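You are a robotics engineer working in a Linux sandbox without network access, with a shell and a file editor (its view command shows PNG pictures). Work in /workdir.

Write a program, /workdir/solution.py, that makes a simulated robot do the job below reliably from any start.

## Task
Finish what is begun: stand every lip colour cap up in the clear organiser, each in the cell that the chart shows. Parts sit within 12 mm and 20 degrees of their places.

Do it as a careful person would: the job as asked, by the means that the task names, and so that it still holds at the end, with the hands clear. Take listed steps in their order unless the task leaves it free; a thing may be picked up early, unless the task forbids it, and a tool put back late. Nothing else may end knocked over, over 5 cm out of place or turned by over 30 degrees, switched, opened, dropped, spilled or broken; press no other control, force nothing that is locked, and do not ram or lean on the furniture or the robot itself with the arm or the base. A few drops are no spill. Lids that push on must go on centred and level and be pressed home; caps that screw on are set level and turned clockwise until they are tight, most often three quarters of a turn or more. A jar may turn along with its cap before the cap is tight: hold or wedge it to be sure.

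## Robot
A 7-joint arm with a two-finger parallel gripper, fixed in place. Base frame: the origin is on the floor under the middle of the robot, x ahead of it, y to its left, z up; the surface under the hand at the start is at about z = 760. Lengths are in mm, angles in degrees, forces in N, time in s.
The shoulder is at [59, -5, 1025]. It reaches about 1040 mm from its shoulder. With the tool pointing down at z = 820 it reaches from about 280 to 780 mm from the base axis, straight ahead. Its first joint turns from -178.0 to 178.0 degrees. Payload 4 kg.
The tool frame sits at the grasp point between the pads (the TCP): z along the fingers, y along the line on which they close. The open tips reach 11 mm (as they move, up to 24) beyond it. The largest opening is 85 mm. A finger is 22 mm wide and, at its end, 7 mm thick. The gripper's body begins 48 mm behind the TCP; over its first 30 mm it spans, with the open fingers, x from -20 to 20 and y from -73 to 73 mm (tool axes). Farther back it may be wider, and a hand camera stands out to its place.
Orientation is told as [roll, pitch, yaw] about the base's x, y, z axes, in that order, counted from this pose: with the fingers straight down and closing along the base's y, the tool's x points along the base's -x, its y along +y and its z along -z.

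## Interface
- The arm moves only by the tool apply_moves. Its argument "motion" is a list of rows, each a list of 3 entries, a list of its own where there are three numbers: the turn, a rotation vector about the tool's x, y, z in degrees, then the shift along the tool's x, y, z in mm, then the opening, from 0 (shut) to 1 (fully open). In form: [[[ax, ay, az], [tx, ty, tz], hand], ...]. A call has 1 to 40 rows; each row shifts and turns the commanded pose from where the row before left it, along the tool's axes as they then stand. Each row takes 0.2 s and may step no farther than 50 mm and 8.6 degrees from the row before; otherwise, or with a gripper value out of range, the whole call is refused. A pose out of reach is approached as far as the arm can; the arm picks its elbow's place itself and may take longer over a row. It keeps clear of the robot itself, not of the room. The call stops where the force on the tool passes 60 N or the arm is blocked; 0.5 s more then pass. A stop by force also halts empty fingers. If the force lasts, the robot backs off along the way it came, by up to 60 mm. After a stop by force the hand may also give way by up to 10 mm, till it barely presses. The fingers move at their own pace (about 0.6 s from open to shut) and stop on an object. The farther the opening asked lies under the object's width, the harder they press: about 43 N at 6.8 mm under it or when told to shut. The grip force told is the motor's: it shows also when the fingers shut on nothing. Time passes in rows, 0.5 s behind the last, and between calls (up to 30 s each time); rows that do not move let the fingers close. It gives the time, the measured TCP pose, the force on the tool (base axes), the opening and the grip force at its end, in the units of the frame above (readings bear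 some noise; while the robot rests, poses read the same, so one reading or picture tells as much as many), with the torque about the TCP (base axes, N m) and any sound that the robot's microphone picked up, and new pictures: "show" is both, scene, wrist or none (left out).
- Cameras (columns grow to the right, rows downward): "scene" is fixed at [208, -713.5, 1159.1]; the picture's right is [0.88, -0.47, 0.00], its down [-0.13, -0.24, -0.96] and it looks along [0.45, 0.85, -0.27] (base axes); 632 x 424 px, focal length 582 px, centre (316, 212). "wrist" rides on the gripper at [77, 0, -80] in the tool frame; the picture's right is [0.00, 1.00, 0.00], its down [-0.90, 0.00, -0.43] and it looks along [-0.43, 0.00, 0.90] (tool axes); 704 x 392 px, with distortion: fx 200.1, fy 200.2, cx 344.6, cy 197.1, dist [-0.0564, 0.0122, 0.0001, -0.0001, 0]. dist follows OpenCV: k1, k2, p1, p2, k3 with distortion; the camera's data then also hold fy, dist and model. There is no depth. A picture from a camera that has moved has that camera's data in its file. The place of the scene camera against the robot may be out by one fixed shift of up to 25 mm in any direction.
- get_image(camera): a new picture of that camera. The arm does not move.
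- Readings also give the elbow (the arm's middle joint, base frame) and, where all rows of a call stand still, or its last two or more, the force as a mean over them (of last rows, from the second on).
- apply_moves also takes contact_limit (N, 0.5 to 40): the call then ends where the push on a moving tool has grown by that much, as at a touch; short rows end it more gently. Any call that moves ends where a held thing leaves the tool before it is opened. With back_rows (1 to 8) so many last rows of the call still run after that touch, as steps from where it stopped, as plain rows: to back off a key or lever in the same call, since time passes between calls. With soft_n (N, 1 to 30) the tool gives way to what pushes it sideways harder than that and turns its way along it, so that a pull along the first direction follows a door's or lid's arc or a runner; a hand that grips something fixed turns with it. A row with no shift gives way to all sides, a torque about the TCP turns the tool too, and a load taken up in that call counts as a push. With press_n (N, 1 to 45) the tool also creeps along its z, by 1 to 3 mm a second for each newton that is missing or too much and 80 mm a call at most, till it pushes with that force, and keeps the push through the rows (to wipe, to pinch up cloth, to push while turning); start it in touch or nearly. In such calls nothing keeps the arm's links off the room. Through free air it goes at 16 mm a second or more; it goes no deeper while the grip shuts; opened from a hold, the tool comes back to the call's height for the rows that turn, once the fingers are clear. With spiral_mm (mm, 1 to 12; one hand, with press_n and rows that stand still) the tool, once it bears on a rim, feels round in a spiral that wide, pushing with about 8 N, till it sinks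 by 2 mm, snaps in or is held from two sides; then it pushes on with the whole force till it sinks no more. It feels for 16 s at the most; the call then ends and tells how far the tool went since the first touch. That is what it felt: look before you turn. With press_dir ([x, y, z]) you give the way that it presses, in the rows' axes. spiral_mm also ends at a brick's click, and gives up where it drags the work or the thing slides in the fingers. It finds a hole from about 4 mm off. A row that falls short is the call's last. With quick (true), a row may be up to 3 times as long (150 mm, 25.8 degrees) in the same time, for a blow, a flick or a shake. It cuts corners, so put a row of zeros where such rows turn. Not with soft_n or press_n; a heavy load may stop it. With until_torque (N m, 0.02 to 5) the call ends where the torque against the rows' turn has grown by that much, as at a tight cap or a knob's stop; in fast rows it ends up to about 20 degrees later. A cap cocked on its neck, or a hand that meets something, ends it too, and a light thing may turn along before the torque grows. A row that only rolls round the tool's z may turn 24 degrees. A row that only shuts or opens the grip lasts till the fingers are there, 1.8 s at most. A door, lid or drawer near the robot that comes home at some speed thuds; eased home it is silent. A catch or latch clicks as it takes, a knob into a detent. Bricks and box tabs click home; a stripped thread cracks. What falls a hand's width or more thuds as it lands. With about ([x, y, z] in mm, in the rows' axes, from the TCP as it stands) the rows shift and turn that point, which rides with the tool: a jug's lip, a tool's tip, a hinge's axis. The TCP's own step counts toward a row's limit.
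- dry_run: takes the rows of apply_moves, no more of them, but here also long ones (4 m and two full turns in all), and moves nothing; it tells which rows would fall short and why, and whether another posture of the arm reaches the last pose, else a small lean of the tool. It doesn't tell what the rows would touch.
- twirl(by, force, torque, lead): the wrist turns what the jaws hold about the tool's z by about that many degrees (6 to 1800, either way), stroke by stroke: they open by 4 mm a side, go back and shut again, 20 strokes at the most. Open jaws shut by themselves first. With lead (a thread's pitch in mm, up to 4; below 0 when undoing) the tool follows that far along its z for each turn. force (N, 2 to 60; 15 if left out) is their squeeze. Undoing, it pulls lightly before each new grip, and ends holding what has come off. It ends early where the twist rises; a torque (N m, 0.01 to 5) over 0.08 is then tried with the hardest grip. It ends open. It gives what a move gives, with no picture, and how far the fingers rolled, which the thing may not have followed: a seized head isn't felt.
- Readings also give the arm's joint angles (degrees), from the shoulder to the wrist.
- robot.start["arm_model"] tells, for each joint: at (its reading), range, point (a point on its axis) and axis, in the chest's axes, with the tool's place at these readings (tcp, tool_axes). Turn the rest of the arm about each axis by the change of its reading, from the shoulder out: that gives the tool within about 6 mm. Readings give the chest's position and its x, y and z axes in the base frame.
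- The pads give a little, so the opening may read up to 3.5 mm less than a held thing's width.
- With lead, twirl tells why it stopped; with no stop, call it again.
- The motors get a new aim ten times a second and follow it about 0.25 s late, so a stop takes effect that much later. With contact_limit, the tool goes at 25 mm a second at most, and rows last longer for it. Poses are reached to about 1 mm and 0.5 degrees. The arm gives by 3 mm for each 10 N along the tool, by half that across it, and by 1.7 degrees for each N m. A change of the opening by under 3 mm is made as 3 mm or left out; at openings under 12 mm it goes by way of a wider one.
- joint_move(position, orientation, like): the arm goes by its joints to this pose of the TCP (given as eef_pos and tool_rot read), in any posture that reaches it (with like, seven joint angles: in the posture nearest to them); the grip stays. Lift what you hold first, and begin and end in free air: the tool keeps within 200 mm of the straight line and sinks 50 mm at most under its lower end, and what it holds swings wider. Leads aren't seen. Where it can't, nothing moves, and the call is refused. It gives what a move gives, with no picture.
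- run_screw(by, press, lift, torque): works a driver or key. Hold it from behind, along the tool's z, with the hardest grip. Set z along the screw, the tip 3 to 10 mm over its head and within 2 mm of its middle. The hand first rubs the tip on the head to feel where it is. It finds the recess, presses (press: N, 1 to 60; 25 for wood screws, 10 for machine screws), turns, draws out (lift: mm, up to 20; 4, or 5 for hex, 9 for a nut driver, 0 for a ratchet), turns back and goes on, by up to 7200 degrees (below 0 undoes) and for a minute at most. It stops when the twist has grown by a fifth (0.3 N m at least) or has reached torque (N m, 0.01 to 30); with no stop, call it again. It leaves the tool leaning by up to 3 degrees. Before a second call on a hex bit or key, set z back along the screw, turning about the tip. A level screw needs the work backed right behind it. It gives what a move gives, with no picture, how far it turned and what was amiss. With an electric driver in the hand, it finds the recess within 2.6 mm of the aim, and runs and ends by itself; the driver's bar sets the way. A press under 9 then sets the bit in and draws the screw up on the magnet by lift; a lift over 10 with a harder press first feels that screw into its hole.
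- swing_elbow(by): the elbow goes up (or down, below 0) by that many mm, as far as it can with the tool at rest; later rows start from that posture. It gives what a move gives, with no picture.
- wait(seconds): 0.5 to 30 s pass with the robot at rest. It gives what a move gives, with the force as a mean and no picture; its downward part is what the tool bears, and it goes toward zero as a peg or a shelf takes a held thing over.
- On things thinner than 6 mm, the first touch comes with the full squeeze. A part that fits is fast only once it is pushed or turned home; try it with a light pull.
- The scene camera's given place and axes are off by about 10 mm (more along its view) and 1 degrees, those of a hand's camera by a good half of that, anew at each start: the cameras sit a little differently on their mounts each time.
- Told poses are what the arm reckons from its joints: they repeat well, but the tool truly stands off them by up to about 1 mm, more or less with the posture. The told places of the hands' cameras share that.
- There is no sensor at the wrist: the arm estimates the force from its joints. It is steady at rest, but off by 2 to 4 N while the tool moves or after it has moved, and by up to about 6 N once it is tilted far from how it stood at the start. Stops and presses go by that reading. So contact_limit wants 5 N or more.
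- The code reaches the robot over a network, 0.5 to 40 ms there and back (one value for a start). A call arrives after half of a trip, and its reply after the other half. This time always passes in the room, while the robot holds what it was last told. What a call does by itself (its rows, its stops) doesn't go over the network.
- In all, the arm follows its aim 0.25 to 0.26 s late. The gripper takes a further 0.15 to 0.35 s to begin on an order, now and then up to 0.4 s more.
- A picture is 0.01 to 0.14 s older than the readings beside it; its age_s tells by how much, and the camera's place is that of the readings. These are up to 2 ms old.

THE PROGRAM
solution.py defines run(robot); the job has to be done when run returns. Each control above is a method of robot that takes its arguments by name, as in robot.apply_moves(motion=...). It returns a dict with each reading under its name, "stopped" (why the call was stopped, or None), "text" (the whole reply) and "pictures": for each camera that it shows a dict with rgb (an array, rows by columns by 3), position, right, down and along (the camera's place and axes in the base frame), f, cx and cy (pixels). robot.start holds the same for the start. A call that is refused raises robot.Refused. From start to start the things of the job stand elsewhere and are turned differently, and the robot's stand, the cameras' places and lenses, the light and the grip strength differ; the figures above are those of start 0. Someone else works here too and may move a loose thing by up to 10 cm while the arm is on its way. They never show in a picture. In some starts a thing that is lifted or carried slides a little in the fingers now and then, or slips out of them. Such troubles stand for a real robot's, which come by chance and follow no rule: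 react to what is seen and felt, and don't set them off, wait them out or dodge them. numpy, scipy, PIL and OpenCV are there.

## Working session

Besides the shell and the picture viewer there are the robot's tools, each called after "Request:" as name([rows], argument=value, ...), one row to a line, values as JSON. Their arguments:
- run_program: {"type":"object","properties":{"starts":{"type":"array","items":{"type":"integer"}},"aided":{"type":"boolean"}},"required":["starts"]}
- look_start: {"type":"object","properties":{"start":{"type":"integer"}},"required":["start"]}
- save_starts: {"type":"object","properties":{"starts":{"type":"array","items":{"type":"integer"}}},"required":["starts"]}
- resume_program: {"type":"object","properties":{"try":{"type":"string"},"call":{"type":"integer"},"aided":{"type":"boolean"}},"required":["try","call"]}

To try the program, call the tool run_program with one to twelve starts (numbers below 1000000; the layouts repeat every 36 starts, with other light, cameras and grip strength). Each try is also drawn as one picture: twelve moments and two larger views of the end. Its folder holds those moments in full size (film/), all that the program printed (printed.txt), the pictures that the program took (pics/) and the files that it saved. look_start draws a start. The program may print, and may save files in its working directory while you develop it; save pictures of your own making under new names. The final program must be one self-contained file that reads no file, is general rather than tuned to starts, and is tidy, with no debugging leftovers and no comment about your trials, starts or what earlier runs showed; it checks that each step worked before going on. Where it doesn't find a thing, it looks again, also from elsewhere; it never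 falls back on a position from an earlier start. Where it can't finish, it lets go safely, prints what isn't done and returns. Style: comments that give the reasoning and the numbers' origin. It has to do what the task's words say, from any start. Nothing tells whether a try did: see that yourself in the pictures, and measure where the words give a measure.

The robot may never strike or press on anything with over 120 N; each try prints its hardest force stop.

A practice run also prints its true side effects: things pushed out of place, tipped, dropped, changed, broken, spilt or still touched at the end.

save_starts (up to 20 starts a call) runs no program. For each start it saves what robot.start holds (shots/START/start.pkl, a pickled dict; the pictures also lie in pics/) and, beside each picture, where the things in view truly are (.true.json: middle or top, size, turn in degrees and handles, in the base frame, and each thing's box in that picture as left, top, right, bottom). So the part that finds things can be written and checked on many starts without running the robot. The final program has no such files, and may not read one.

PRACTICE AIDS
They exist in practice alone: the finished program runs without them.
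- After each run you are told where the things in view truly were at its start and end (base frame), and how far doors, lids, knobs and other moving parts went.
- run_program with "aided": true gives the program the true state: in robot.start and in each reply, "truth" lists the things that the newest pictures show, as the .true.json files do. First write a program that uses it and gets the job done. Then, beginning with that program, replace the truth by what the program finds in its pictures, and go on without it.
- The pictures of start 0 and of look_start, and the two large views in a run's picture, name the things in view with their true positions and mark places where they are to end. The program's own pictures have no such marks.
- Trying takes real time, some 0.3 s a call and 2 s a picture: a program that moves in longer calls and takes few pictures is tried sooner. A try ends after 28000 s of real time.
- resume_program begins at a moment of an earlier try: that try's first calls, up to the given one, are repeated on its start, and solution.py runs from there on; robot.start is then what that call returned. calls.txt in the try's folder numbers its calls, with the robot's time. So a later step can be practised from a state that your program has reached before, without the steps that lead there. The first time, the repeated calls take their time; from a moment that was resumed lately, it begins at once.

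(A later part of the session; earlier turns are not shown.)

```bash
cd /workdir; cat src/j_*.py; cat dev/lib.py dev/calls.py dev/fake.py dev/mk.py dev/learn.py
```

```text
# ---------------------------------------------------------------- the job

# From these places (x, y at z = 975) the hand camera sees the whole work area at least three times.
SURVEY = np.array([(520, -190), (680, -190), (680, 0), (520, 0), (520, 190), (680, 190), (560, 380)])
OTHER_VIEWS = [(0, 0), (25, -70), (-20, 70)]        # shifts of all these places, for looking again
HOVER = 45.0        # over a grip: the finger tips are clear of all lying tubes


class Job:
    def __init__(self, robot):
        self.hand = Hand(robot)
        self.arm = self.hand.arm
        self.scene = None
        self.unsure = True      # the scene has to be surveyed before the next step
        self.shifts = itertools.cycle(OTHER_VIEWS)
        self.failed = []        # poses of grips that did not work

    def survey(self):
        hand = self.hand
        stops = [Pose(np.array([x, y, 975.0]), attitude(180, 20)) for x, y in SURVEY + next(self.shifts)]
        if self.scene:
            hand.travel(self.scene, stops[0])
        else:
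            hand.swing(stops[0], self.arm.posture(stops[0], hand.joints)[0], longest=math.inf)
        views = [hand.look(stop, opening=85 if stop is stops[0] and not hand.held else None) for stop in stops]
        if not self.scene:
            mount = calibrate_mount(views)
            if mount is None:
                raise Mishap("the hand camera does not show the fingers clearly")
            hand.mount = mount
            for view in views:
                view.mount_at(mount)
        sights = [(view, view.open_sky) for view in views]
        organiser, share = fit_organiser(sights, self.scene.organiser) if self.scene else (None, 0)
        if share < 0.5:
            organiser, share = fit_organiser(sights, guess_organiser(sights))
        if share < 0.5:
            raise Mishap("the organiser is not in sight")
        standing = self.scene.standing if self.scene else {kind: Scene.upright(kind) for kind in BEGUN}
        self.scene = Scene(organiser, standing, {}, None)
        self.scene.map_table(views, hand.held)
        self.unsure = False

    def refit(self, view, tube):
        """Update the tube and its neighbours from a close view."""
        scene, sights = self.scene, [self.scene.sight(view)]

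        def find(tube, least_share):
            for reach in (3, 18):
                found, colour, outline, share = fit_lying(sights, tube, reach)
                if share < least_share:
                    return tube
                if colour > 0.58 and outline > 0.6:
                    return found
            raise Mishap(f"{tube.kind.name} is no longer where it was")

        for other in list(scene.lying.values()):
            if other is not tube and tube.distance(other.surface()).min() < 20:
                scene.lying[other.kind] = find(other, 0.6)
        scene.lying[tube.kind] = find(tube, 0.3)
        return scene.lying[tube.kind]

    def pick(self, tube, grip, plan):
        """Look at the tube from over the grip, plan the grip afresh and take it. True if the tube is held."""
        hand, scene = self.hand, self.scene
        for _ in range(3):
            above = grip.pose.moved(HOVER * UP)
            wide = next((width for width in (85, 50) if hand_room(scene, above, width) > 2 * AMPLE), grip.opening)
            if hand.opening > wide + 3:
                hand.slide(opening=wide)
            hand.travel(scene, above)
            tube = self.refit(hand.look(above, opening=wide), tube)
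            grip = plan(tube, grip)
            if grip is None:
                return False
            if grip.pose.moved(HOVER * UP).near(above, 30, 26):
                break
        else:
            hand.travel(scene, grip.pose.moved(HOVER * UP))
        above = grip.pose.moved(HOVER * UP)
        hand.slide(above, grip.pose.moved(26 * UP), opening=grip.opening)
        hand.slide(grip.pose, step=4.5, contact_limit=10 if grip.room > 2 else 16)
        if hand.pose.at[2] < grip.pose.at[2] + 3:
            hand.slide(opening=0)
            if -3.5 < hand.opening - tube.kind.width < 2:
                del scene.lying[tube.kind]
                hand.held, hand.level = in_hand(tube, hand.pose), grip.pose.axes
                hand.slide(above, step=25, show="wrist")
                return True
            hand.slide(opening=max(grip.opening, hand.opening + 4))
        self.failed.append(grip.pose)
        hand.slide(above)
        return False

    def lay_down(self):
        """Lay the held tube on a free spot."""
        hand, scene, held = self.hand, self.scene, self.hand.held
        spot = free_spot(scene, self.arm, held, hand.level, hand.pose.at)
        hand.travel(scene, spot.moved(HOVER * UP))
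        hand.slide(spot.moved(HOVER * UP), spot.moved(22 * UP), show="wrist")
        hand.slide(spot, step=4, contact_limit=10)
        if hand.pose.at[2] > spot.at[2] + 6:
            hand.slide(spot.moved(HOVER * UP))
            raise Mishap("something lies on the free spot")
        tube = held.seen_from(hand.pose)
        scene.lying[held.kind] = lying(held.kind, *tube.middle[:2], bearing(tube.axis))
        hand.held = None
        hand.slide(spot.moved(HOVER * UP), opening=held.kind.width + 10)

    def insert(self):
        hand, scene, held = self.hand, self.scene, self.hand.held
        floor = scene.upright(held.kind).foot
        depth = rim_height(floor[0] - CELL_PITCH / 2) - floor[2]        # of the floor under the cell's front rim
        over = depth + 22       # the back rim is 10 mm higher
        hand.travel(scene, placing_pose(scene, held, over))
        view = hand.look(placing_pose(scene, held, over))
        organiser, share = fit_organiser([scene.sight(view, held)], scene.organiser)
        if share < 0.4:
            raise Mishap("the organiser is no longer where it was")
        scene.organiser = organiser
        lift, shift = seating(scene, held)
        seat = placing_pose(scene, held, lift, shift)
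        for nudge in ((0, 0), (1.5, 0), (-1.5, 0), (0, 1.5), (0, -1.5)):
            pose = seat.moved(scene.organiser.axes[:, :2] @ nudge)
            hand.slide(pose.moved((depth + 15 - lift) * UP), pose, step=3, contact_limit=6)
            if hand.pose.at[2] - seat.at[2] + lift < depth - 6:
                break
            hand.slide(hand.pose.moved(12 * UP), show="wrist")
        else:
            hand.slide(placing_pose(scene, held, over))
            return False
        hand.held = None
        scene.standing[held.kind] = Tube(held.kind, floor + [0, shift, 0], UP)
        hand.slide(opening=held.kind.width + 3.5)
        hand.look(hand.pose.moved(35 * UP))
        return True

    def advance(self, kind):
        """One pick toward standing this kind in its cell: of the tube itself, or of one that hems it in."""
        scene, arm = self.scene, self.arm
        tube, slant, depth = scene.lying[kind], slant_for(scene, arm, kind), grip_depth(scene, kind)

        def slanting(tube, _=None):
            grip = standing_grip(scene, arm, tube, slant, depth)
            if grip and grip.room > 2 and not any(grip.pose.near(pose, 12, 16) for pose in self.failed):
                return grip
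            return None

        def carrying(tube, planned=None):
            biases = [(pose, 2.5) for pose in self.failed] + ([(planned.pose, -0.7)] if planned else [])
            return carrying_grip(scene, arm, tube, biases)

        if grip := slanting(tube):
            if self.pick(tube, grip, slanting) and not self.insert():
                self.lay_down()
            return
        options = [(carrying(tube), tube)]
        if options[0][0] is None or options[0][0].cost > 3.5:
            options += [(carrying(other), other) for other in scene.lying.values()
                        if other is not tube and tube.distance(other.surface()).min() < 25]
        options = [(max(grip.cost, 2.5) + (other is not tube) * (1 + tube.distance(other.surface()).min() / 10), grip, other)
                   for grip, other in options if grip]
        if not options:
            raise Mishap(f"{kind.name} is out of reach")
        _, grip, tube = min(options, key=lambda option: option[0])
        if self.pick(tube, grip, carrying):
            self.lay_down()

    def stand_up(self, kind):
        misses = 0
        for _ in range(14):
            try:
                if self.unsure:
                    self.survey()
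                if self.hand.held:
                    self.lay_down()
                if kind in self.scene.standing or misses == 2:
                    return
                if kind not in self.scene.lying:
                    misses += 1
                    raise Mishap(f"{kind.name} is not in sight")
                self.advance(kind)
            except Mishap as mishap:
                print(f"Looking again: {mishap}.")
                self.unsure = True

    def work(self):
        # Back rows first, so that the hand leans over empty cells; short before long, so that it clears neighbours.
        order = sorted(KINDS, key=lambda kind: (-cell_of(kind)[0], kind.length))
        for kind in order + order:
            self.stand_up(kind)
        for x, y, z, pitch in ((-60, 0, 1000, -25), (-40, 60, 1000, -25), (-40, -60, 1000, -25)):
            pose = Pose(self.scene.organiser.to_base(np.array([x, y, z - TABLE])), attitude(0, pitch))
            if self.arm.posture(pose):
                self.hand.travel(self.scene, pose)
                self.hand.look(pose, opening=85)
        self.survey()
        print("Not done:", [kind.name for kind in KINDS if kind not in self.scene.standing])


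def run(robot):
    Job(robot).work()
import glob,pickle,time,json,os,sys
_src=''.join(open(f).read()+'\n\n' for f in sorted(glob.glob('/workdir/src/[a-z]_*.py')))
open('/tmp/all_src.py','w').write(_src); exec(compile(_src,'/tmp/all_src.py','exec'),globals())
np.set_printoptions(suppress=True,precision=2,linewidth=200)
SURVEYS=sorted(glob.glob('/workdir/runs/01[01]_*')); OLD=sorted(glob.glob('/workdir/runs/00[45]_*'))
MOUNTS=pickle.load(open('/workdir/dev/mounts.pkl','rb'))
def load(d,name='log.pkl'):
    L=pickle.load(open(d+'/'+name,'rb'))
    V=[View(r['pictures']['wrist'],Pose.read(r),r['grip_width'],NOMINAL_MOUNT) for r in L[1:] if 'wrist' in r['pictures']]
    V=[v for v in V if v.opening>80 and v.tool.axes[2,2]<-.9 and v.tool.at[2]<1010]
    m=Pose(*MOUNTS[d]) if d in MOUNTS else calibrate_mount(V)
    for v in V: v.mount_at(m)
    return V,m,L
def truth(d):
    L=pickle.load(open(d+'/log.pkl','rb'))
    if 'truth' in L[0]: return {t['name']:t for t in L[0]['truth']}
    s=int(d.split('start')[1])%36; th={}
    for c in('scene','wrist'):
        for t in json.load(open(f'/workdir/shots/{s}/pics/000_{c}.true.json'))['things']: th[t['name']]=t
    return th
def save(im,f='/tmp/a.png'): cv2.imwrite(f,np.clip(im,0,255).astype(np.uint8)[...,::-1] if im.ndim==3 else np.clip(im,0,255).astype(np.uint8))
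def tile(ims,cols):
    h=max(i.shape[0] for i in ims);w=max(i.shape[1] for i in ims)
    ims=[np.pad(i,((0,h-i.shape[0]+2),(0,w-i.shape[1]+2))+((0,0),)*(i.ndim-2)) for i in ims]; ims+= [ims[0]*0]*(-len(ims)%cols)
    return np.vstack([np.hstack(ims[i:i+cols]) for i in range(0,len(ims),cols)])
def untone(t):
    L,a,b=np.moveaxis(t,-1,0); g=L-(a-b)/3
    return np.exp(np.stack([g+a,g,g-b],-1))*1.25-.25
NAMES={'black lipstick':'black lipstick','pale pink lemon-print lip gloss':'pale pink, lemon','lilac-cap lip gloss':'lilac cap, no lemon','peach lemon-print lip gloss':'peach, lemon','square pink lipstick':'square pink lipstick','gold-cap lip gloss':'brown, gold cap','crusted cream lip oil':'cream, crusted','silver-cap lip gloss':'red, silver cap','purple lip cream':'all purple','coral and pink lip tint':'coral and pink','flower-cap lip gloss':'flowers on the cap','red-striped lip tint':'red stripes','crusted white lip tint':'slim white, crusted','clear pink lip gloss':'long, all pink','short pink black-cap lip gloss':'short, black cap','long red black-cap lip gloss':'long, black cap','frosted-cap lip tint':'dark red, grey cap'}
def true_tubes(th):
    o={}
    for k,t in th.items():
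        if k in NAMES:
            u=level(t['yaw']+90); o[NAMES[k]]=(np.array(t['centre'])-u*t['size'][2]/2,t['yaw']+90)
    return o
KN={k.name:k for k in KINDS}
def scenes():
    F={**pickle.load(open('/workdir/dev/found0.pkl','rb')),**pickle.load(open('/workdir/dev/found1.pkl','rb'))}
    return {d:(Scene(Pose(*f['org']),{k:Scene.upright(k) for k in BEGUN},{KN[n]:Tube(KN[n],a,b) for n,a,b in f['tubes']},f['furn']),Arm(f['start']),f['tones'].astype(np.float32)) for d,f in sorted(F.items())}
def unp(x):
    if isinstance(x,tuple) and x and x[0]=='T': return Tube(KN[x[1]],x[2],x[3])
    if isinstance(x,tuple) and x and x[0]=='P': return Pose(x[1],x[2])
    return [unp(y) for y in x] if isinstance(x,list) else x
class Run:
    def __init__(s,d):
        s.d=d if d.startswith('/') else '/workdir/runs/'+d; s.log,ev=pickle.load(open(s.d+'/log.pkl','rb')); s.ev=[(i,n,unp(a),unp(r)) for i,n,a,r in ev]
        s.mount=next(unp(r['belief']['mount']) for r in s.log if 'belief' in r); s.pics=[i for i,r in enumerate(s.log) if i and 'wrist' in r['pictures']]
    def view(s,i):
        r=s.log[i]; p=r['pictures']['wrist']; return View({**p,'rgb':cv2.imdecode(p['rgb'],1)},Pose.read(r),r['grip_width'],s.mount)
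    def scene(s,i):
        b=s.log[i]['belief']; return Scene(unp(b['org']),{t.kind:t for t in unp(b['standing'])},{t.kind:t for t in unp(b['lying'])},None)
    def held(s,i): return unp(s.log[i]['belief']['held'])
    def truth(s,i): return {NAMES.get(t['name'],t['name']):t for t in s.log[i].get('truth',[])}
    def true_lying(s,i): return {KN[n]:Tube(KN[n],f,level(h)) for n,(f,h) in true_tubes({t['name']:t for t in s.log[i].get('truth',[]) if t['tilt']>85 and t['centre'][2]<773}).items()}
def crop(v,at,Z=3,size=340,tubes=(),flip=False):
    c0=v.project(at); M=np.float32([[Z,0,-Z*c0[0]+size/2],[0,Z,-Z*c0[1]+size/2]])
    im=cv2.warpAffine(v.rgb*150/np.percentile(v.grey,70),M,(size,size),flags=cv2.INTER_CUBIC).clip(0,255).astype(np.uint8)
    for t,col in tubes:
        px=v.project(t.surface())*Z+M[:,2]; cv2.polylines(im,[cv2.convexHull((px*8).round().astype(np.int32))],True,col,1,cv2.LINE_AA,3)
    return im[::-1,::-1].copy() if flip else im
def label(im,t): cv2.putText(im,str(t),(3,13),0,.45,(255,255,0),1,cv2.LINE_AA); return im
import sys,re
d,a,b=sys.argv[1],int(sys.argv[2]),int(sys.argv[3]); cur=0
for l in open(f'/workdir/runs/{d}/trace.txt'):
    m=re.match(r' *#(\d+)',l)
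    if m: cur=int(m[1])
    if a<=cur<=b and (len(sys.argv)>4 or not re.search('fit_lying|-> None|Job.refit|Job.stand_up|> Job.pick',l)):
        l=re.sub(r' +',' ',l.strip()).replace(', ',','); l=re.sub(r' w\d+ c\d+','',l); l=re.sub(r'(\d)\.\d(?=[,\]])',r'\1',l) if m else re.sub(r' \d+\.\ds$','',l)
        print(re.sub(r'stopped in row (\d+): the force on the tool changed.*',r'contact\1',l)[:150])
# kinematic stand-in for the robot: checks the planning code paths and timing without the simulator
exec(open('/workdir/dev/lib.py').read())
class Fake:
    def __init__(s,arm,start):
        s.arm=arm; s.p=Pose(np.array([560.,380,975]),attitude(180,20)); s.q=arm.posture(s.p)[0]; s.w=85; s.start={**start,**s.rep()}; s.n=0; s.t=0; s.job=None; s.low=[]
    def rep(s): return dict(eef_pos=s.p.at.tolist(),tool_rot=Rotation.from_matrix(s.p.axes@FINGERS_DOWN).as_euler('xyz',degrees=True).tolist(),grip_width=s.w,stopped=None,**{'joint angles':list(s.q)})
    def check(s,p,tag,lim):
        h=s.job.hand; S=s.job.scene; b=hand_points(s.w); b=p.to_base(np.concatenate([b,h.held.surface()]) if h.held else b)
        r=(round(S.from_things(b).min()),round(S.from_furniture(b).min()),round(b[:,2].min()-TABLE))
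        if min(r)<lim: s.low.append((tag,r))
    def apply_moves(s,motion,**k):
        s.n+=1; s.t+=.5+.2*len(motion)
        for a,t,g in motion:
            assert np.linalg.norm(a)<8.6 and np.linalg.norm(t)<=50 and 0<=g<=1
            s.p=Pose(s.p.to_base(np.array(t,float)),s.p.axes@Rotation.from_rotvec(a,degrees=True).as_matrix())
            if g: s.w=g*85
            elif not s.job.hand.held: s.w=min(s.job.scene.lying.values(),key=lambda t:t.distance(s.p.to_base(np.array([0,0,20.])))).kind.width
        r=s.arm.posture(s.p,s.q)
        if r is None: s.low.append(('reach',s.p.at.round()))
        else: s.q=r[0]
        return s.rep()
    def joint_move(s,position,orientation,like):
        s.n+=1; s.t+=.5+abs(s.q-like).max()/20; n=len(s.low)
        for q in np.linspace(s.q,like,30): s.check(s.arm.forward(q)[0],'swing',5)
        s.low[n:]=sorted(s.low[n:],key=lambda x:min(x[1]))[:1]
        s.q=np.array(like); s.p=Pose.read(dict(eef_pos=position,tool_rot=orientation)); return s.rep()
def flook(self,*t,opening=None): self.slide(*t,opening=opening); return type('V',(),{'tool':self.pose})
Hand.look=flook; Job.survey=lambda s:setattr(s,'unsure',False); Fake.Refused=KeyError; Job.refit=lambda s,v,t:t; fit_organiser=lambda s,g:(g,1); Scene.sight=lambda *a:None
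_seat=seating; LIFTS=[]
def seating(S,h): r=_seat(S,h); LIFTS.append('%s:%g/%.1f'%(h.kind.name[:5],*r)); return r
F={**pickle.load(open('/workdir/dev/found0.pkl','rb')),**pickle.load(open('/workdir/dev/found1.pkl','rb'))}
if __name__=='__main__':
  for d,(S,arm,t) in scenes().items():
    if not any(d.endswith('start'+a) for a in sys.argv[1:]): continue
    t0=time.time(); R=Fake(arm,F[d]['start']); J=Job(R); R.job=J; J.scene=S; LIFTS.clear(); J.work()
    print(d[14:],'%.0fs'%(time.time()-t0),'calls',R.n,'sim %.0f'%R.t,len(S.standing),R.low,*LIFTS,flush=True)
import pickle
def write(K):
    s='''# The chart as it reads: rows of six from the back row to the front row, each from left to right. Widths and colours
# were measured in the hand camera's pictures. After the name and the width come the colours of the foot's and the
# cap's end face, then each band's far end (mm from the foot) and colour: rrggbb when the bare table is 808080.
KINDS = [
'''
    for k,(w,f,b,sq) in K.items():
        l=f'    Kind("{k}", {w}, "{f}",'; r=f'"{b}"'+(', square=True' if sq else '')+'),\n'
        s+=l+' '+r if len(l+r)<120 else l+'\n         '+r
    s+=']'
    open('/workdir/src/e_tubes.py','w').write(open('/workdir/dev/e_tubes.tpl').read().replace('#KINDS',s))
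    pickle.dump(K,open('/workdir/dev/kinds.pkl','wb'))
if __name__=='__main__': write(pickle.load(open('/workdir/dev/kinds.pkl','rb')))
sys_path=__import__('sys').path.insert(0,'/workdir/dev'); import mk
exec(open('/workdir/dev/lib.py').read())
def hexof(t): return ''.join('%02x'%int(np.clip(round(c*128),0,255)) for c in untone(np.array(t)))
def bands(prof,s,L,pen=1.2):
    x=prof/TONE_SPREAD; n=len(x); c1=np.vstack([0*x[0],np.cumsum(x,0)]); c2=np.r_[0,np.cumsum((x*x).sum(1))]
    best=np.full(n+1,1e18); best[0]=0; arg=np.zeros(n+1,int)
    for j in range(1,n+1):
        for i in range(max(0,j-3)+1):
            if j-i<3: continue
            c=best[i]+c2[j]-c2[i]-((c1[j]-c1[i])**2).sum()/(j-i)+pen*5
            if c<best[j]: best[j]=c;arg[j]=i
    o=[];j=n
    while j: i=arg[j]; o.append('%g:%s'%(L if j==n else (s[j-1]+s[j])/2,hexof(prof[i:j].mean(0)))); j=i
    return ' '.join(o[::-1])
def learn(samples,K,pen=1.2):
    for name,S in samples.items():
        w,f,b,sq=K[name]; L=float(b.split()[-1].split(':')[0]); kind=Kind(name,w,f,b,sq); kind.stations=np.arange(1.5,L-1,1.)
        P=[];F=[[],[]]
        for t,sights in S:
            for i,(v,vis) in enumerate(sights):
                (body,_,faces),(bs,_,fs)=look_along(v,kind,t.foot[None],t.axis[None],vis)
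                if i<2 and bs[0,:,2:5].min()>.99: P.append(body[0,:,2:5].mean(1))
                for e in(0,1):
                    if fs[0,e].min()>.9: F[e].append(faces[0,e].mean(0))
        prof=np.median(P,0)
        K[name]=(w,' '.join(hexof(np.median(F[e],0) if len(F[e])>1 else prof[-e]) for e in(0,1)),bands(prof,kind.stations,L,pen),sq)
        print(name,len(P),len(F[0]),len(F[1]),np.median(abs(np.array(P)-prof),axis=(0,1))*1.48)
    mk.write(K)
```

View /workdir/start0/pics/000_scene.png

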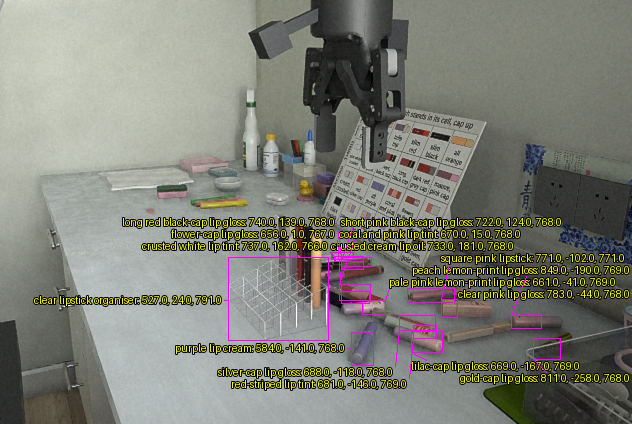

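```bash
cd /workdir; ls runs | tail -15; for r in 015_start19 015_start100 015_start101 015_start102 015_start103; do echo == $r; grep -n "Job.stand_up" runs/$r/trace.txt | grep '^[0-9]*:>' | head -26 | awk -F: '{printf "%s:%s | ", $1, substr($2,16,10)}'; echo; grep PRINT runs/$r/trace.txt | cut -c1-80 | uniq -c | head -20; done
```

```text
011_start70
011_start72
012_start13
013_start1
013_start13
013_start19
014_start13
015_start100
015_start101
015_start102
015_start103
015_start104
015_start105
015_start13
015_start19
== 015_start19
2:square sil | 13:square bei | 73:tulip top | 74:slim red | 75:slim black | 76:all orange | 77:short, bla | 349:long, blac | 446:slim white | 767:long, all  | 825:dark red,  | 856:mauve, pin | 886:red stripe | 994:cream, cru | 1076:coral and  | 1186:flowers on | 1216:all purple | 1270:red, silve | 1300:pale pink, | 1329:black lips | 1415:peach, lem | 1499:lilac cap, | 1551:square pin | 1616:brown, gol | 1830:square sil | 2018:square bei | 
      1 PRINT Looking again: short, black cap is no longer where it was.
      1 PRINT Looking again: black lipstick slipped out of the fingers.
      1 PRINT Looking again: the organiser is no longer where it was.
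     80 PRINT Looking again: the organiser is not in sight.
== 015_start100
2:square sil | 13:square bei | 96:tulip top | 97:slim red | 98:slim black | 99:all orange | 100:short, bla | 231:long, blac | 288:slim white | 354:long, all  | 412:dark red,  | 442:mauve, pin | 472:red stripe | 646:cream, cru | 676:coral and  | 731:flowers on | 760:all purple | 790:red, silve | 845:pale pink, | 898:black lips | 954:peach, lem | 1012:lilac cap, | 1042:square pin | 1094:brown, gol | 1300:square sil | 1483:square bei | 
      1 PRINT Looking again: long, black cap is no longer where it was.
      1 PRINT Looking again: the organiser is no longer where it was.
    348 PRINT Looking again: the organiser is not in sight.
== 015_start101
2:square sil | 13:square bei | 94:tulip top | 95:slim red | 96:slim black | 97:all orange | 98:short, bla | 288:long, blac | 463:slim white | 516:long, all  | 574:dark red,  | 604:mauve, pin | 634:red stripe | 741:cream, cru | 861:coral and  | 947:flowers on | 977:all purple | 1029:red, silve | 1058:pale pink, | 1111:black lips | 1139:peach, lem | 1222:lilac cap, | 1274:square pin | 1346:brown, gol | 1612:square sil | 1749:square bei | 
      1 PRINT Looking again: cream, crusted is no longer where it was.
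      1 PRINT Looking again: coral and pink is no longer where it was.
      2 PRINT Looking again: the organiser is no longer where it was.
      2 PRINT Looking again: the organiser is not in sight.
      1 PRINT Looking again: the organiser is no longer where it was.
      5 PRINT Looking again: the organiser is not in sight.
      1 PRINT Looking again: the organiser is no longer where it was.
     12 PRINT Looking again: the organiser is not in sight.
      1 PRINT Looking again: the organiser is no longer where it was.
      1 PRINT Looking again: the organiser is not in sight.
      1 PRINT Looking again: the organiser is no longer where it was.
      2 PRINT Looking again: the organiser is not in sight.
      1 PRINT Looking again: the organiser is no longer where it was.
      3 PRINT Looking again: the organiser is not in sight.
      1 PRINT Looking again: the organiser is no longer where it was.
      4 PRINT Looking again: the organiser is not in sight.
== 015_start102
2:square sil | 13:square bei | 74:tulip top | 75:slim red | 76:slim black | 77:all orange | 78:short, bla | 323:long, blac | 487:slim white | 542:long, all  | 601:dark red,  | 631:mauve, pin | 661:red stripe | 803:cream, cru | 832:coral and  | 941:flowers on | 971:all purple | 1026:red, silve | 1056:pale pink, | 1085:black lips | 1136:peach, lem | 1193:lilac cap, | 1223:square pin | 1280:brown, gol | 1489:square sil | 1672:square bei | 
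      1 PRINT Looking again: short, black cap is no longer where it was.
      1 PRINT Looking again: red stripes is no longer where it was.
      1 PRINT Looking again: the organiser is no longer where it was.
    164 PRINT Looking again: the organiser is not in sight.
== 015_start103
2:square sil | 13:square bei | 119:tulip top | 120:slim red | 121:slim black | 122:all orange | 123:short, bla | 278:long, blac | 308:slim white | 367:long, all  | 425:dark red,  | 455:mauve, pin | 485:red stripe | 615:cream, cru | 645:coral and  | 726:flowers on | 753:all purple | 924:red, silve | 954:pale pink, | 983:black lips | 1011:peach, lem | 1067:lilac cap, | 1096:square pin | 1152:brown, gol | 1362:square sil | 1545:square bei | 
      1 PRINT Looking again: square beige slipped out of the fingers.
      1 PRINT Looking again: red stripes is no longer where it was.
      1 PRINT Looking again: the organiser is no longer where it was.
    120 PRINT Looking again: the organiser is not in sight.
      1 PRINT Looking again: brown, gold cap slipped out of the fingers.
     60 PRINT Looking again: the organiser is not in sight.
```

```bash
cd /workdir; sed -n 446,767p runs/015_start19/trace.txt | grep -v "fit_lying\|-> None\|Job.refit" | cut -c1-170 | sed 's/  */ /g; s/ w[0-9]* c[0-9]*//; s/ J \[[^]]*\]//' | grep "Job.pick\|STOP\|carrying_grip\|PRINT" | cut -c1-160 | head -70
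```

```text
 carrying_grip -> G(P[636.9 168.3 785.1][ 0. 0. 173.] w13.5 room-3.3 cost6.4) 0.5s
 carrying_grip -> G(P[631.8 191.9 785.1][ 0. 0. 171.6] w17.0 room-3.2 cost6.7) 0.6s
>>> Job.pick <slim white, crusted [666.4 168.2 766.2] h173.0 z0.00> G(P[636.9 168.3 785.1][ 0. 0. 173.] w13.5 room-3.3 cost6.4)
 carrying_grip -> G(P[644. 168.4 785.1][ 0. 0. 174.6] w12.5 room-4.3 cost6.7) 0.5s
 Job.pick -> False 1.1s
 carrying_grip -> G(P[665.9 166.4 785.1][ 0. 0. -5.4] w12.5 room-4.2 cost7.3) 0.5s
 carrying_grip -> G(P[660. 189. 785.1][ 0. 0. -6.6] w16.0 room-4.0 cost7.1) 0.7s
>>> Job.pick <slim white, crusted [666.3 170.3 766.2] h174.6 z0.00> G(P[665.9 166.4 785.1][ 0. 0. -5.4] w12.5 room-4.2 cost7.3)
 carrying_grip -> G(P[655.3 164.1 785.1][ 0. 0. -2.8] w14.5 room-2.3 cost4.7) 0.5s
 Job.pick -> False 1.0s
 carrying_grip -> G(P[626.1 166. 785.1][ 0. 0. 177.2] w15.5 room-1.3 cost4.7) 0.5s
 carrying_grip -> G(P[630.3 190.9 785.1][ 0. 0. 173.4] w19.0 room-1.4 cost4.8) 0.7s
>>> Job.pick <slim white, crusted [670.1 166.4 766.2] h177.2 z0.00> G(P[626.1 166. 785.1][ 0. 0. 177.2] w15.5 room-1.3 cost4.7)
 carrying_grip -> G(P[715.2 168.7 786.9][ 0. -12. -6.8] w20.5 room-2.6 cost6.9) 0.5s
 carrying_grip -> G(P[703.8 166.3 785.1][ 0. 0. -6.8] w13.5 room-4.1 cost6.8) 0.4s
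 Job.pick -> False 1.8s
 carrying_grip -> G(P[667.4 170.6 785.1][ 0. 0. -6.8] w13.5 room-4.1 cost7.2) 0.4s
 carrying_grip -> G(P[669.9 192.3 785.1][ 0. 0. -6.8] w16.0 room-4.0 cost7.0) 0.5s
>>> Job.pick <slim white, crusted [667.9 174.1 766.2] h173.2 z0.00> G(P[667.4 170.6 785.1][ 0. 0. -6.8] w13.5 room-4.1 cost7.2)
 carrying_grip -> G(P[717.9 171.3 786.9][ 0. -12. -9.6] w20.5 room-1.1 cost5.4) 0.4s
 carrying_grip -> G(P[613.1 185.9 785.1][ 0. 0. 177.2] w20.5 room3.0 cost1.5) 0.3s
 carrying_grip -> G(P[692.2 178.4 785.1][ 0. 0. -3.2] w13.5 room-3.9 cost7.1) 0.4s
 Job.pick -> False 2.5s
 carrying_grip -> G(P[677.6 179.2 785.1][ 0. 0. -3.2] w13.5 room-4.0 cost7.1) 0.4s
 carrying_grip -> G(P[670.3 201.6 785.1][ 0. 0. -2.6] w16.0 room-4.0 cost7.1) 0.5s
>>> Job.pick <slim white, crusted [670.5 183.1 766.2] h176.8 z0.00> G(P[677.6 179.2 785.1][ 0. 0. -3.2] w13.5 room-4.0 cost7.1)
 carrying_grip -> G(P[676.3 182.2 785.1][ 0. 0. -2.] w13.5 room-4.2 cost6.6) 0.4s
 Job.pick -> False 0.8s
 carrying_grip -> G(P[722.7 184.1 786.9][ 0. -12. -2.] w20.5 room-2.8 cost7.2) 0.4s
 carrying_grip -> G(P[673.4 204.2 785.1][ 0. 0. -1.8] w16.0 room-4.0 cost7.1) 0.5s
>>> Job.pick <slim white, crusted [676.4 185.7 766.2] h178.0 z0.00> G(P[722.7 184.1 786.9][ 0. -12. -2.] w20.5 room-2.8 cost7.2)
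 carrying_grip -> G(P[712.5 182.2 785.1][ 0. 0. -2.] w13.5 room-4.0 cost6.9) 0.4s
 Job.pick -> False 0.8s
 carrying_grip -> G(P[653.9 184.2 785.1][ 0. 0. 178.] w13.5 room-4.0 cost7.0) 0.4s
 carrying_grip -> G(P[670.9 205.8 785.1][ 0. 0. -1.8] w16.0 room-4.0 cost7.1) 0.5s
>>> Job.pick <slim white, crusted [668.7 187.2 766.2] h178.0 z0.00> G(P[653.9 184.2 785.1][ 0. 0. 178.] w13.5 room-4.0 cost7.0)
 carrying_grip -> G(P[649.5 180.5 785.1][ 0. 0. -176.4] w13.5 room-4.0 cost6.4) 0.3s
 Job.pick -> False 0.7s
 carrying_grip -> G(P[666.5 181.5 786.9][ 0. 12. -176.4] w13.5 room-4.1 cost7.2) 0.4s
 carrying_grip -> G(P[651.3 202.6 785.1][ 0. 0. -176.6] w16.0 room-4.0 cost7.1) 0.5s
>>> Job.pick <slim white, crusted [671.2 185.3 766.2] h-176.4 z0.00> G(P[666.5 181.5 786.9][ 0. 12. -176.4] w13.5 room-4.1 cost7.2)
 carrying_grip -> G(P[610.7 191.2 785.1][ 0. 0. 178.8] w20.5 room3.0 cost1.5) 0.2s
 carrying_grip -> G(P[614.3 189. 785.1][ 0. 0. -176.4] w20.5 room3.0 cost-0.3) 0.1s
 Job.pick -> False 0.9s
 carrying_grip -> G(P[614.3 189. 785.1][0. 0. 3.6] w20.5 room3.0 cost0.5) 0.1s
>>> Job.pick <slim white, crusted [658.1 191.7 766.2] h-176.4 z0.00> G(P[614.3 189. 785.1][0. 0. 3.6] w20.5 room3.0 cost0.5)
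 carrying_grip -> G(P[611.9 188.2 785.1][0. 0. 4.] w20.5 room3.0 cost-0.2) 0.1s
 Job.pick -> False 0.4s
 carrying_grip -> G(P[599.7 187.4 786.9][ 0. 12. -176.] w20.5 room3.0 cost1.9) 0.3s
>>> Job.pick <slim white, crusted [655.8 191.3 766.2] h-176.0 z0.00> G(P[599.7 187.4 786.9][ 0. 12. -176.] w20.5 room3.0 cost1.9)
 carrying_grip -> G(P[599.6 188. 786.9][ 0. 12. -176.4] w20.5 room3.0 cost1.2) 0.3s
 Job.pick -> False 0.7s
 carrying_grip -> G(P[599.6 188. 786.9][ 0. -12. 3.6] w20.5 room3.0 cost2.0) 0.4s
>>> Job.pick <slim white, crusted [655.7 191.6 766.2] h-176.4 z0.00> G(P[599.6 188. 786.9][ 0. -12. 3.6] w20.5 room3.0 cost2.0)
 carrying_grip -> G(P[605.8 187.5 787.5][ 0. -25. 4.4] w20.5 room3.0 cost0.7) 0.1s
 Job.pick -> False 0.5s
>>> Job.pick <slim white, crusted [652.4 191.1 766.2] h-175.6 z0.00> G(P[601.2 187.1 781.5][ 0. 62. -175.6] w20.5 room3.0 cost0.0)
 Job.pick -> False 0.8s
 carrying_grip -> G(P[613.8 188.5 785.1][ 0. 0. -176.] w20.5 room3.0 cost4.0) 0.4s
 carrying_grip -> G(P[651.2 209.5 785.1][ 0. 0. -176.4] w16.0 room-4.0 cost7.1) 0.6s
>>> Job.pick <slim white, crusted [664.9 192. 766.2] h-176.0 z0.00> G(P[613.8 188.5 785.1][ 0. 0. -176.] w20.5 room3.0 cost4.0)
 carrying_grip -> G(P[655.6 187.9 785.1][ 0. 0. -176.] w13.5 room-4.2 cost7.3) 0.4s
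 carrying_grip -> G(P[721.5 195.7 786.9][ 0. -12. 3.6] w20.5 room-1.5 cost6.0) 0.4s
 carrying_grip -> G(P[711.3 190.7 785.1][0. 0. 2.8] w13.5 room-3.8 cost6.7) 0.4s
 Job.pick -> False 3.3s
 carrying_grip -> G(P[689.3 189.6 785.1][0. 0. 2.8] w13.5 room-4.0 cost7.2) 0.3s
 carrying_grip -> G(P[653.6 209.7 785.1][ 0. 0. -176.8] w16.0 room-4.0 cost7.1) 0.5s
>>> Job.pick <slim white, crusted [674.5 192.4 766.2] h-177.2 z0.00> G(P[689.3 189.6 785.1][0. 0. 2.8] w13.5 room-4.0 cost7.2)
 carrying_grip -> G(P[724. 197.6 787.5][ 0. -25. 5.] w20.5 room1.9 cost2.9) 0.4s
 carrying_grip -> G(P[724.3 199.1 787.5][ 0. -25. 5.8] w20.5 room1.8 cost2.3) 0.3s
```

```bash
cd /workdir; sed -n 446,767p runs/015_start19/trace.txt | grep "^ *#" | sed 's/  */ /g; s/ w[0-9]* c[0-9]*//; s/ J \[[^]]*\]//' | sed -n '1,14p;66,100p' | cut -c1-130; grep -n "slim white" runs/015_start19/trace.txt | grep fit_lying | sed -n '1,60p' | cut -c1-150 | awk 'NR%4==1'
```

```text
 #204 apply [694.1, -49.3, 917.6] [0.3, -28.3, -1.6] F [-0.1, -0.8, -0.6] g 14.0 0.2 
 #205 apply [624.0, -43.9, 918.3] [0.4, -28.4, -1.6] F [1.1, 0.1, -0.2] g 14.0 0.0 
 #206 joint [625.9, 82.6, 869.3] [-12.8, -5.7, 89.3] F [-1.1, -1.8, -1.1] g 14.0 0.0 
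 #207 joint [608.0, 160.9, 830.2] [-0.2, 0.1, 172.9] F [1.0, -1.0, -0.8] g 14.0 0.1 
 #208 apply [636.7, 167.4, 829.1] [0.2, -0.3, 172.9] F [-0.6, -1.0, -0.3] g 14.0 0.0 PIC 
 #209 apply [644.1, 168.9, 811.8] [-0.2, 0.2, 174.7] F [0.4, -1.5, -0.5] g 14.0 0.1 
 #210 apply [644.3, 167.1, 791.0] [0.0, 0.0, 174.8] F [-3.1, -2.8, 11.4] g 13.1 0.1 
 #211 apply [644.1, 169.5, 824.4] [0.1, -0.1, 174.7] F [-0.9, -1.7, -0.6] g 14.0 0.0 
 #212 apply [615.1, 162.7, 824.4] [0.1, -0.1, 174.7] F [1.0, -1.3, -1.3] g 14.0 0.0 
 #213 joint [622.2, 161.2, 825.3] [-0.2, -0.2, -125.5] F [1.1, -1.8, -0.3] g 14.0 0.0 
 #214 joint [629.1, 160.2, 827.0] [-0.2, -0.1, -65.3] F [-0.5, -1.5, -0.3] g 14.0 0.0 
 #215 joint [636.8, 158.9, 829.8] [0.1, -0.1, -5.5] F [-1.0, -1.3, -1.2] g 14.0 0.1 
 #216 apply [665.7, 166.0, 829.8] [-0.3, 0.2, -5.1] F [-0.4, -0.8, -0.4] g 14.0 0.1 PIC 
 #217 apply [655.5, 165.4, 812.3] [0.1, -0.2, -2.9] F [-0.7, -1.6, 0.2] g 14.0 0.1 
 #269 apply [618.7, 173.2, 822.6] [0.3, -0.1, -176.3] F [2.1, -1.2, -1.0] g 14.0 0.1 
 #270 joint [637.4, 173.2, 832.3] [0.1, 12.1, -176.2] F [0.8, -0.3, -0.7] g 14.0 0.0 
 #271 apply [666.1, 182.0, 831.5] [0.1, 12.0, -176.7] F [0.4, -2.4, -0.7] g 14.0 0.1 PIC 
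 #272 apply [637.5, 173.7, 831.7] [0.1, 12.2, -176.7] F [1.7, -0.2, 0.1] g 14.0 0.0 
 #273 joint [610.5, 191.4, 829.7] [0.1, 0.0, 178.6] F [0.0, -1.6, 0.7] g 14.0 0.0 
 #274 apply [610.8, 191.4, 830.8] [0.1, 0.0, 179.1] F [1.8, -2.7, -0.2] g 20.7 0.0 PIC 
 #275 apply [613.9, 188.8, 810.4] [-0.2, 0.1, -176.3] F [0.7, -1.5, 0.6] g 20.7 0.0 
 #276 apply [614.3, 188.6, 785.0] [0.1, -0.2, -176.8] F [0.3, -1.7, 2.4] g 20.7 0.0 
 #277 apply [614.3, 188.6, 785.1] [0.1, -0.2, -176.8] F [0.3, -1.5, 2.6] g 0.0 17.1 
 #278 apply [614.3, 188.6, 785.1] [0.1, -0.2, -176.8] F [0.4, -1.6, 2.6] g 20.7 0.0 
 #279 apply [615.4, 189.5, 831.3] [-0.2, 0.2, -176.3] F [0.6, -1.8, -0.9] g 20.7 0.2 
 #280 joint [613.8, 187.1, 828.9] [-0.1, 0.0, -116.2] F [0.7, -1.3, -0.2] g 20.7 0.2 
 #281 joint [613.1, 188.6, 828.9] [-0.2, 0.0, -56.3] F [0.7, -2.7, -0.6] g 20.7 0.0 
 #282 joint [614.8, 189.2, 830.2] [0.0, 0.2, 3.6] F [-0.3, -1.3, 0.3] g 20.7 0.1 
 #283 apply [613.8, 188.5, 830.4] [0.0, 0.2, 3.6] F [0.0, -0.6, 0.0] g 84.9 0.1 PIC 
 #284 apply [612.0, 188.5, 810.8] [-0.2, -0.4, 4.1] F [1.4, -1.4, -0.8] g 20.5 0.0 
 #285 apply [611.9, 187.9, 784.5] [0.2, 0.0, 4.1] F [1.7, -1.4, 1.7] g 20.5 0.0 
 #286 apply [612.6, 188.7, 784.7] [0.2, 0.0, 4.1] F [0.9, -1.8, 0.1] g 0.0 15.3 
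 #287 apply [612.6, 188.7, 784.7] [0.2, 0.0, 4.1] F [0.8, -1.8, 0.0] g 20.7 0.0 
 #288 apply [611.8, 188.1, 830.9] [0.2, 0.0, 4.1] F [-0.6, -1.2, -0.3] g 20.7 0.2 
 #289 joint [605.3, 195.9, 823.7] [2.9, -1.5, -54.6] F [0.4, -1.8, 0.0] g 20.7 0.0 
 #290 joint [600.9, 194.7, 824.1] [6.1, 3.6, -114.6] F [-0.1, -1.3, 0.4] g 20.7 0.0 
 #291 joint [599.7, 187.0, 832.2] [0.1, 12.1, -176.1] F [0.4, 0.0, -0.8] g 20.7 0.0 
 #292 apply [599.0, 187.6, 831.9] [0.1, 12.1, -176.1] F [1.4, -1.1, -1.3] g 85.1 0.1 PIC 
 #293 apply [599.9, 188.6, 812.9] [-0.1, 11.9, -176.2] F [0.4, -1.5, -1.1] g 20.5 0.0 
 #294 apply [599.4, 187.5, 786.3] [-0.1, 11.8, -176.2] F [-0.2, -1.0, 0.9] g 20.5 0.0 
 #295 apply [599.9, 187.8, 786.9] [-0.1, 11.9, -176.2] F [-0.2, -2.3, 0.8] g 0.0 15.3 
 #296 apply [600.0, 187.8, 787.0] [-0.1, 11.9, -176.2] F [-0.2, -2.1, 0.8] g 20.7 0.1 
 #297 apply [600.1, 188.2, 832.2] [-0.2, 11.9, -176.8] F [0.7, -0.3, -0.5] g 20.7 0.0 
 #298 joint [598.9, 186.8, 831.4] [10.1, 5.8, -116.0] F [0.4, -0.6, -0.5] g 20.7 0.1 
 #299 joint [598.8, 186.9, 831.2] [10.1, -5.7, -56.9] F [-0.6, -1.8, -0.6] g 20.7 0.1 
 #300 joint [599.8, 187.8, 832.2] [0.1, -12.2, 3.4] F [0.3, -1.5, -0.7] g 20.7 0.2 
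 #301 apply [599.9, 188.1, 831.1] [-0.3, -11.8, 4.0] F [-0.2, 0.3, 0.6] g 85.1 0.1 PIC 
 #302 apply [605.0, 187.6, 813.5] [0.4, -25.0, 4.0] F [-0.3, -0.8, -0.5] g 20.0 0.1 
 #303 apply [606.1, 187.9, 787.9] [-0.1, -25.2, 4.2] F [0.7, -1.4, 1.4] g 20.0 0.0 
360:      fit_lying -> (<slim white, crusted [669.1 168.8 766.2] h173.0 z0.00>, 0.91, 1.34, 0.92) 0.0s
478:      fit_lying -> (<slim white, crusted [670.1 166.4 766.2] h177.2 z0.00>, 0.86, 2.22, 0.55) 0.0s
531:      fit_lying -> (<slim white, crusted [664.3 183.4 766.2] h177.2 z0.00>, 0.86, 0.94, 1.00) 0.0s
598:      fit_lying -> (<slim white, crusted [671.2 185.3 766.2] h-176.4 z0.00>, 0.83, 1.00, 0.80) 0.0s
661:      fit_lying -> (<slim white, crusted [655.7 191.6 766.2] h-176.4 z0.00>, 0.88, 0.83, 1.00) 0.0s
723:      fit_lying -> (<slim white, crusted [675.3 192.8 766.2] h-176.4 z0.00>, 0.88, 0.70, 1.00) 0.0s
1005:      fit_lying -> (<slim white, crusted [678.9 193.9 766.2] h-174.2 z0.00>, 0.90, 0.84, 0.98) 0.0s
```

```bash
cd /workdir; ls runs/015_start19/pics | head -5; ls runs/015_start19/pics | wc -l; grep -n "PIC" runs/015_start19/trace.txt | grep -n "#208 \|#274 \|#283 \|#292 " | cut -c1-60; ls runs/015_start19; head -c 600 runs/015_start19/pics/$(ls runs/015_start19/pics | grep json | head -3 | tail -1)
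```

```text
000_scene.json
000_scene.png
000_wrist.json
000_wrist.png
003_wrist.json
468
55:456:   #208 apply w483 c496 [636.7, 167.4, 829.1] [0.2, -
66:620:   #274 apply w594 c641 [610.8, 191.4, 830.8] [0.1, 0
67:639:   #283 apply w612 c662 [613.8, 188.5, 830.4] [0.0, 0
68:658:   #292 apply w631 c683 [599.0, 187.6, 831.9] [0.1, 1
pics
printed.txt
solution.py
trace.txt
{"position": [566.1, -189.4, 1076.1], "right": [0.0007, -1.0, -0.0013], "down": [-0.9954, -0.0009, 0.0962], "along": [-0.0962, 0.0011, -0.9954], "f": 200.1, "cx": 344.6, "cy": 197.1, "fy": 200.2, "dist": [-0.0564, 0.0122, 0.0001, -0.0001, 0], "model": "radial", "age_s": 0.045}
```

```bash
cd /workdir; ls runs/015_start19/pics | grep wrist.png | sed -n '50,72p' | tr '\n' ' '; python - <<'E'
import cv2,numpy as np,glob
f=sorted(glob.glob('/workdir/runs/015_start19/pics/*_wrist.png'))
ims=[cv2.imread(f[i]) for i in (54,65,66,67)]
cv2.imwrite('/tmp/a.png',np.vstack([np.hstack(ims[:2]),np.hstack(ims[2:])]))
E
```

```text
223_wrist.png 230_wrist.png 235_wrist.png 240_wrist.png 244_wrist.png 249_wrist.png 258_wrist.png 265_wrist.png 271_wrist.png 277_wrist.png 279_wrist.png 285_wrist.png 296_wrist.png 302_wrist.png 310_wrist.png 317_wrist.png 320_wrist.png 329_wrist.png 339_wrist.png 349_wrist.png 359_wrist.png 365_wrist.png 368_wrist.png 
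```

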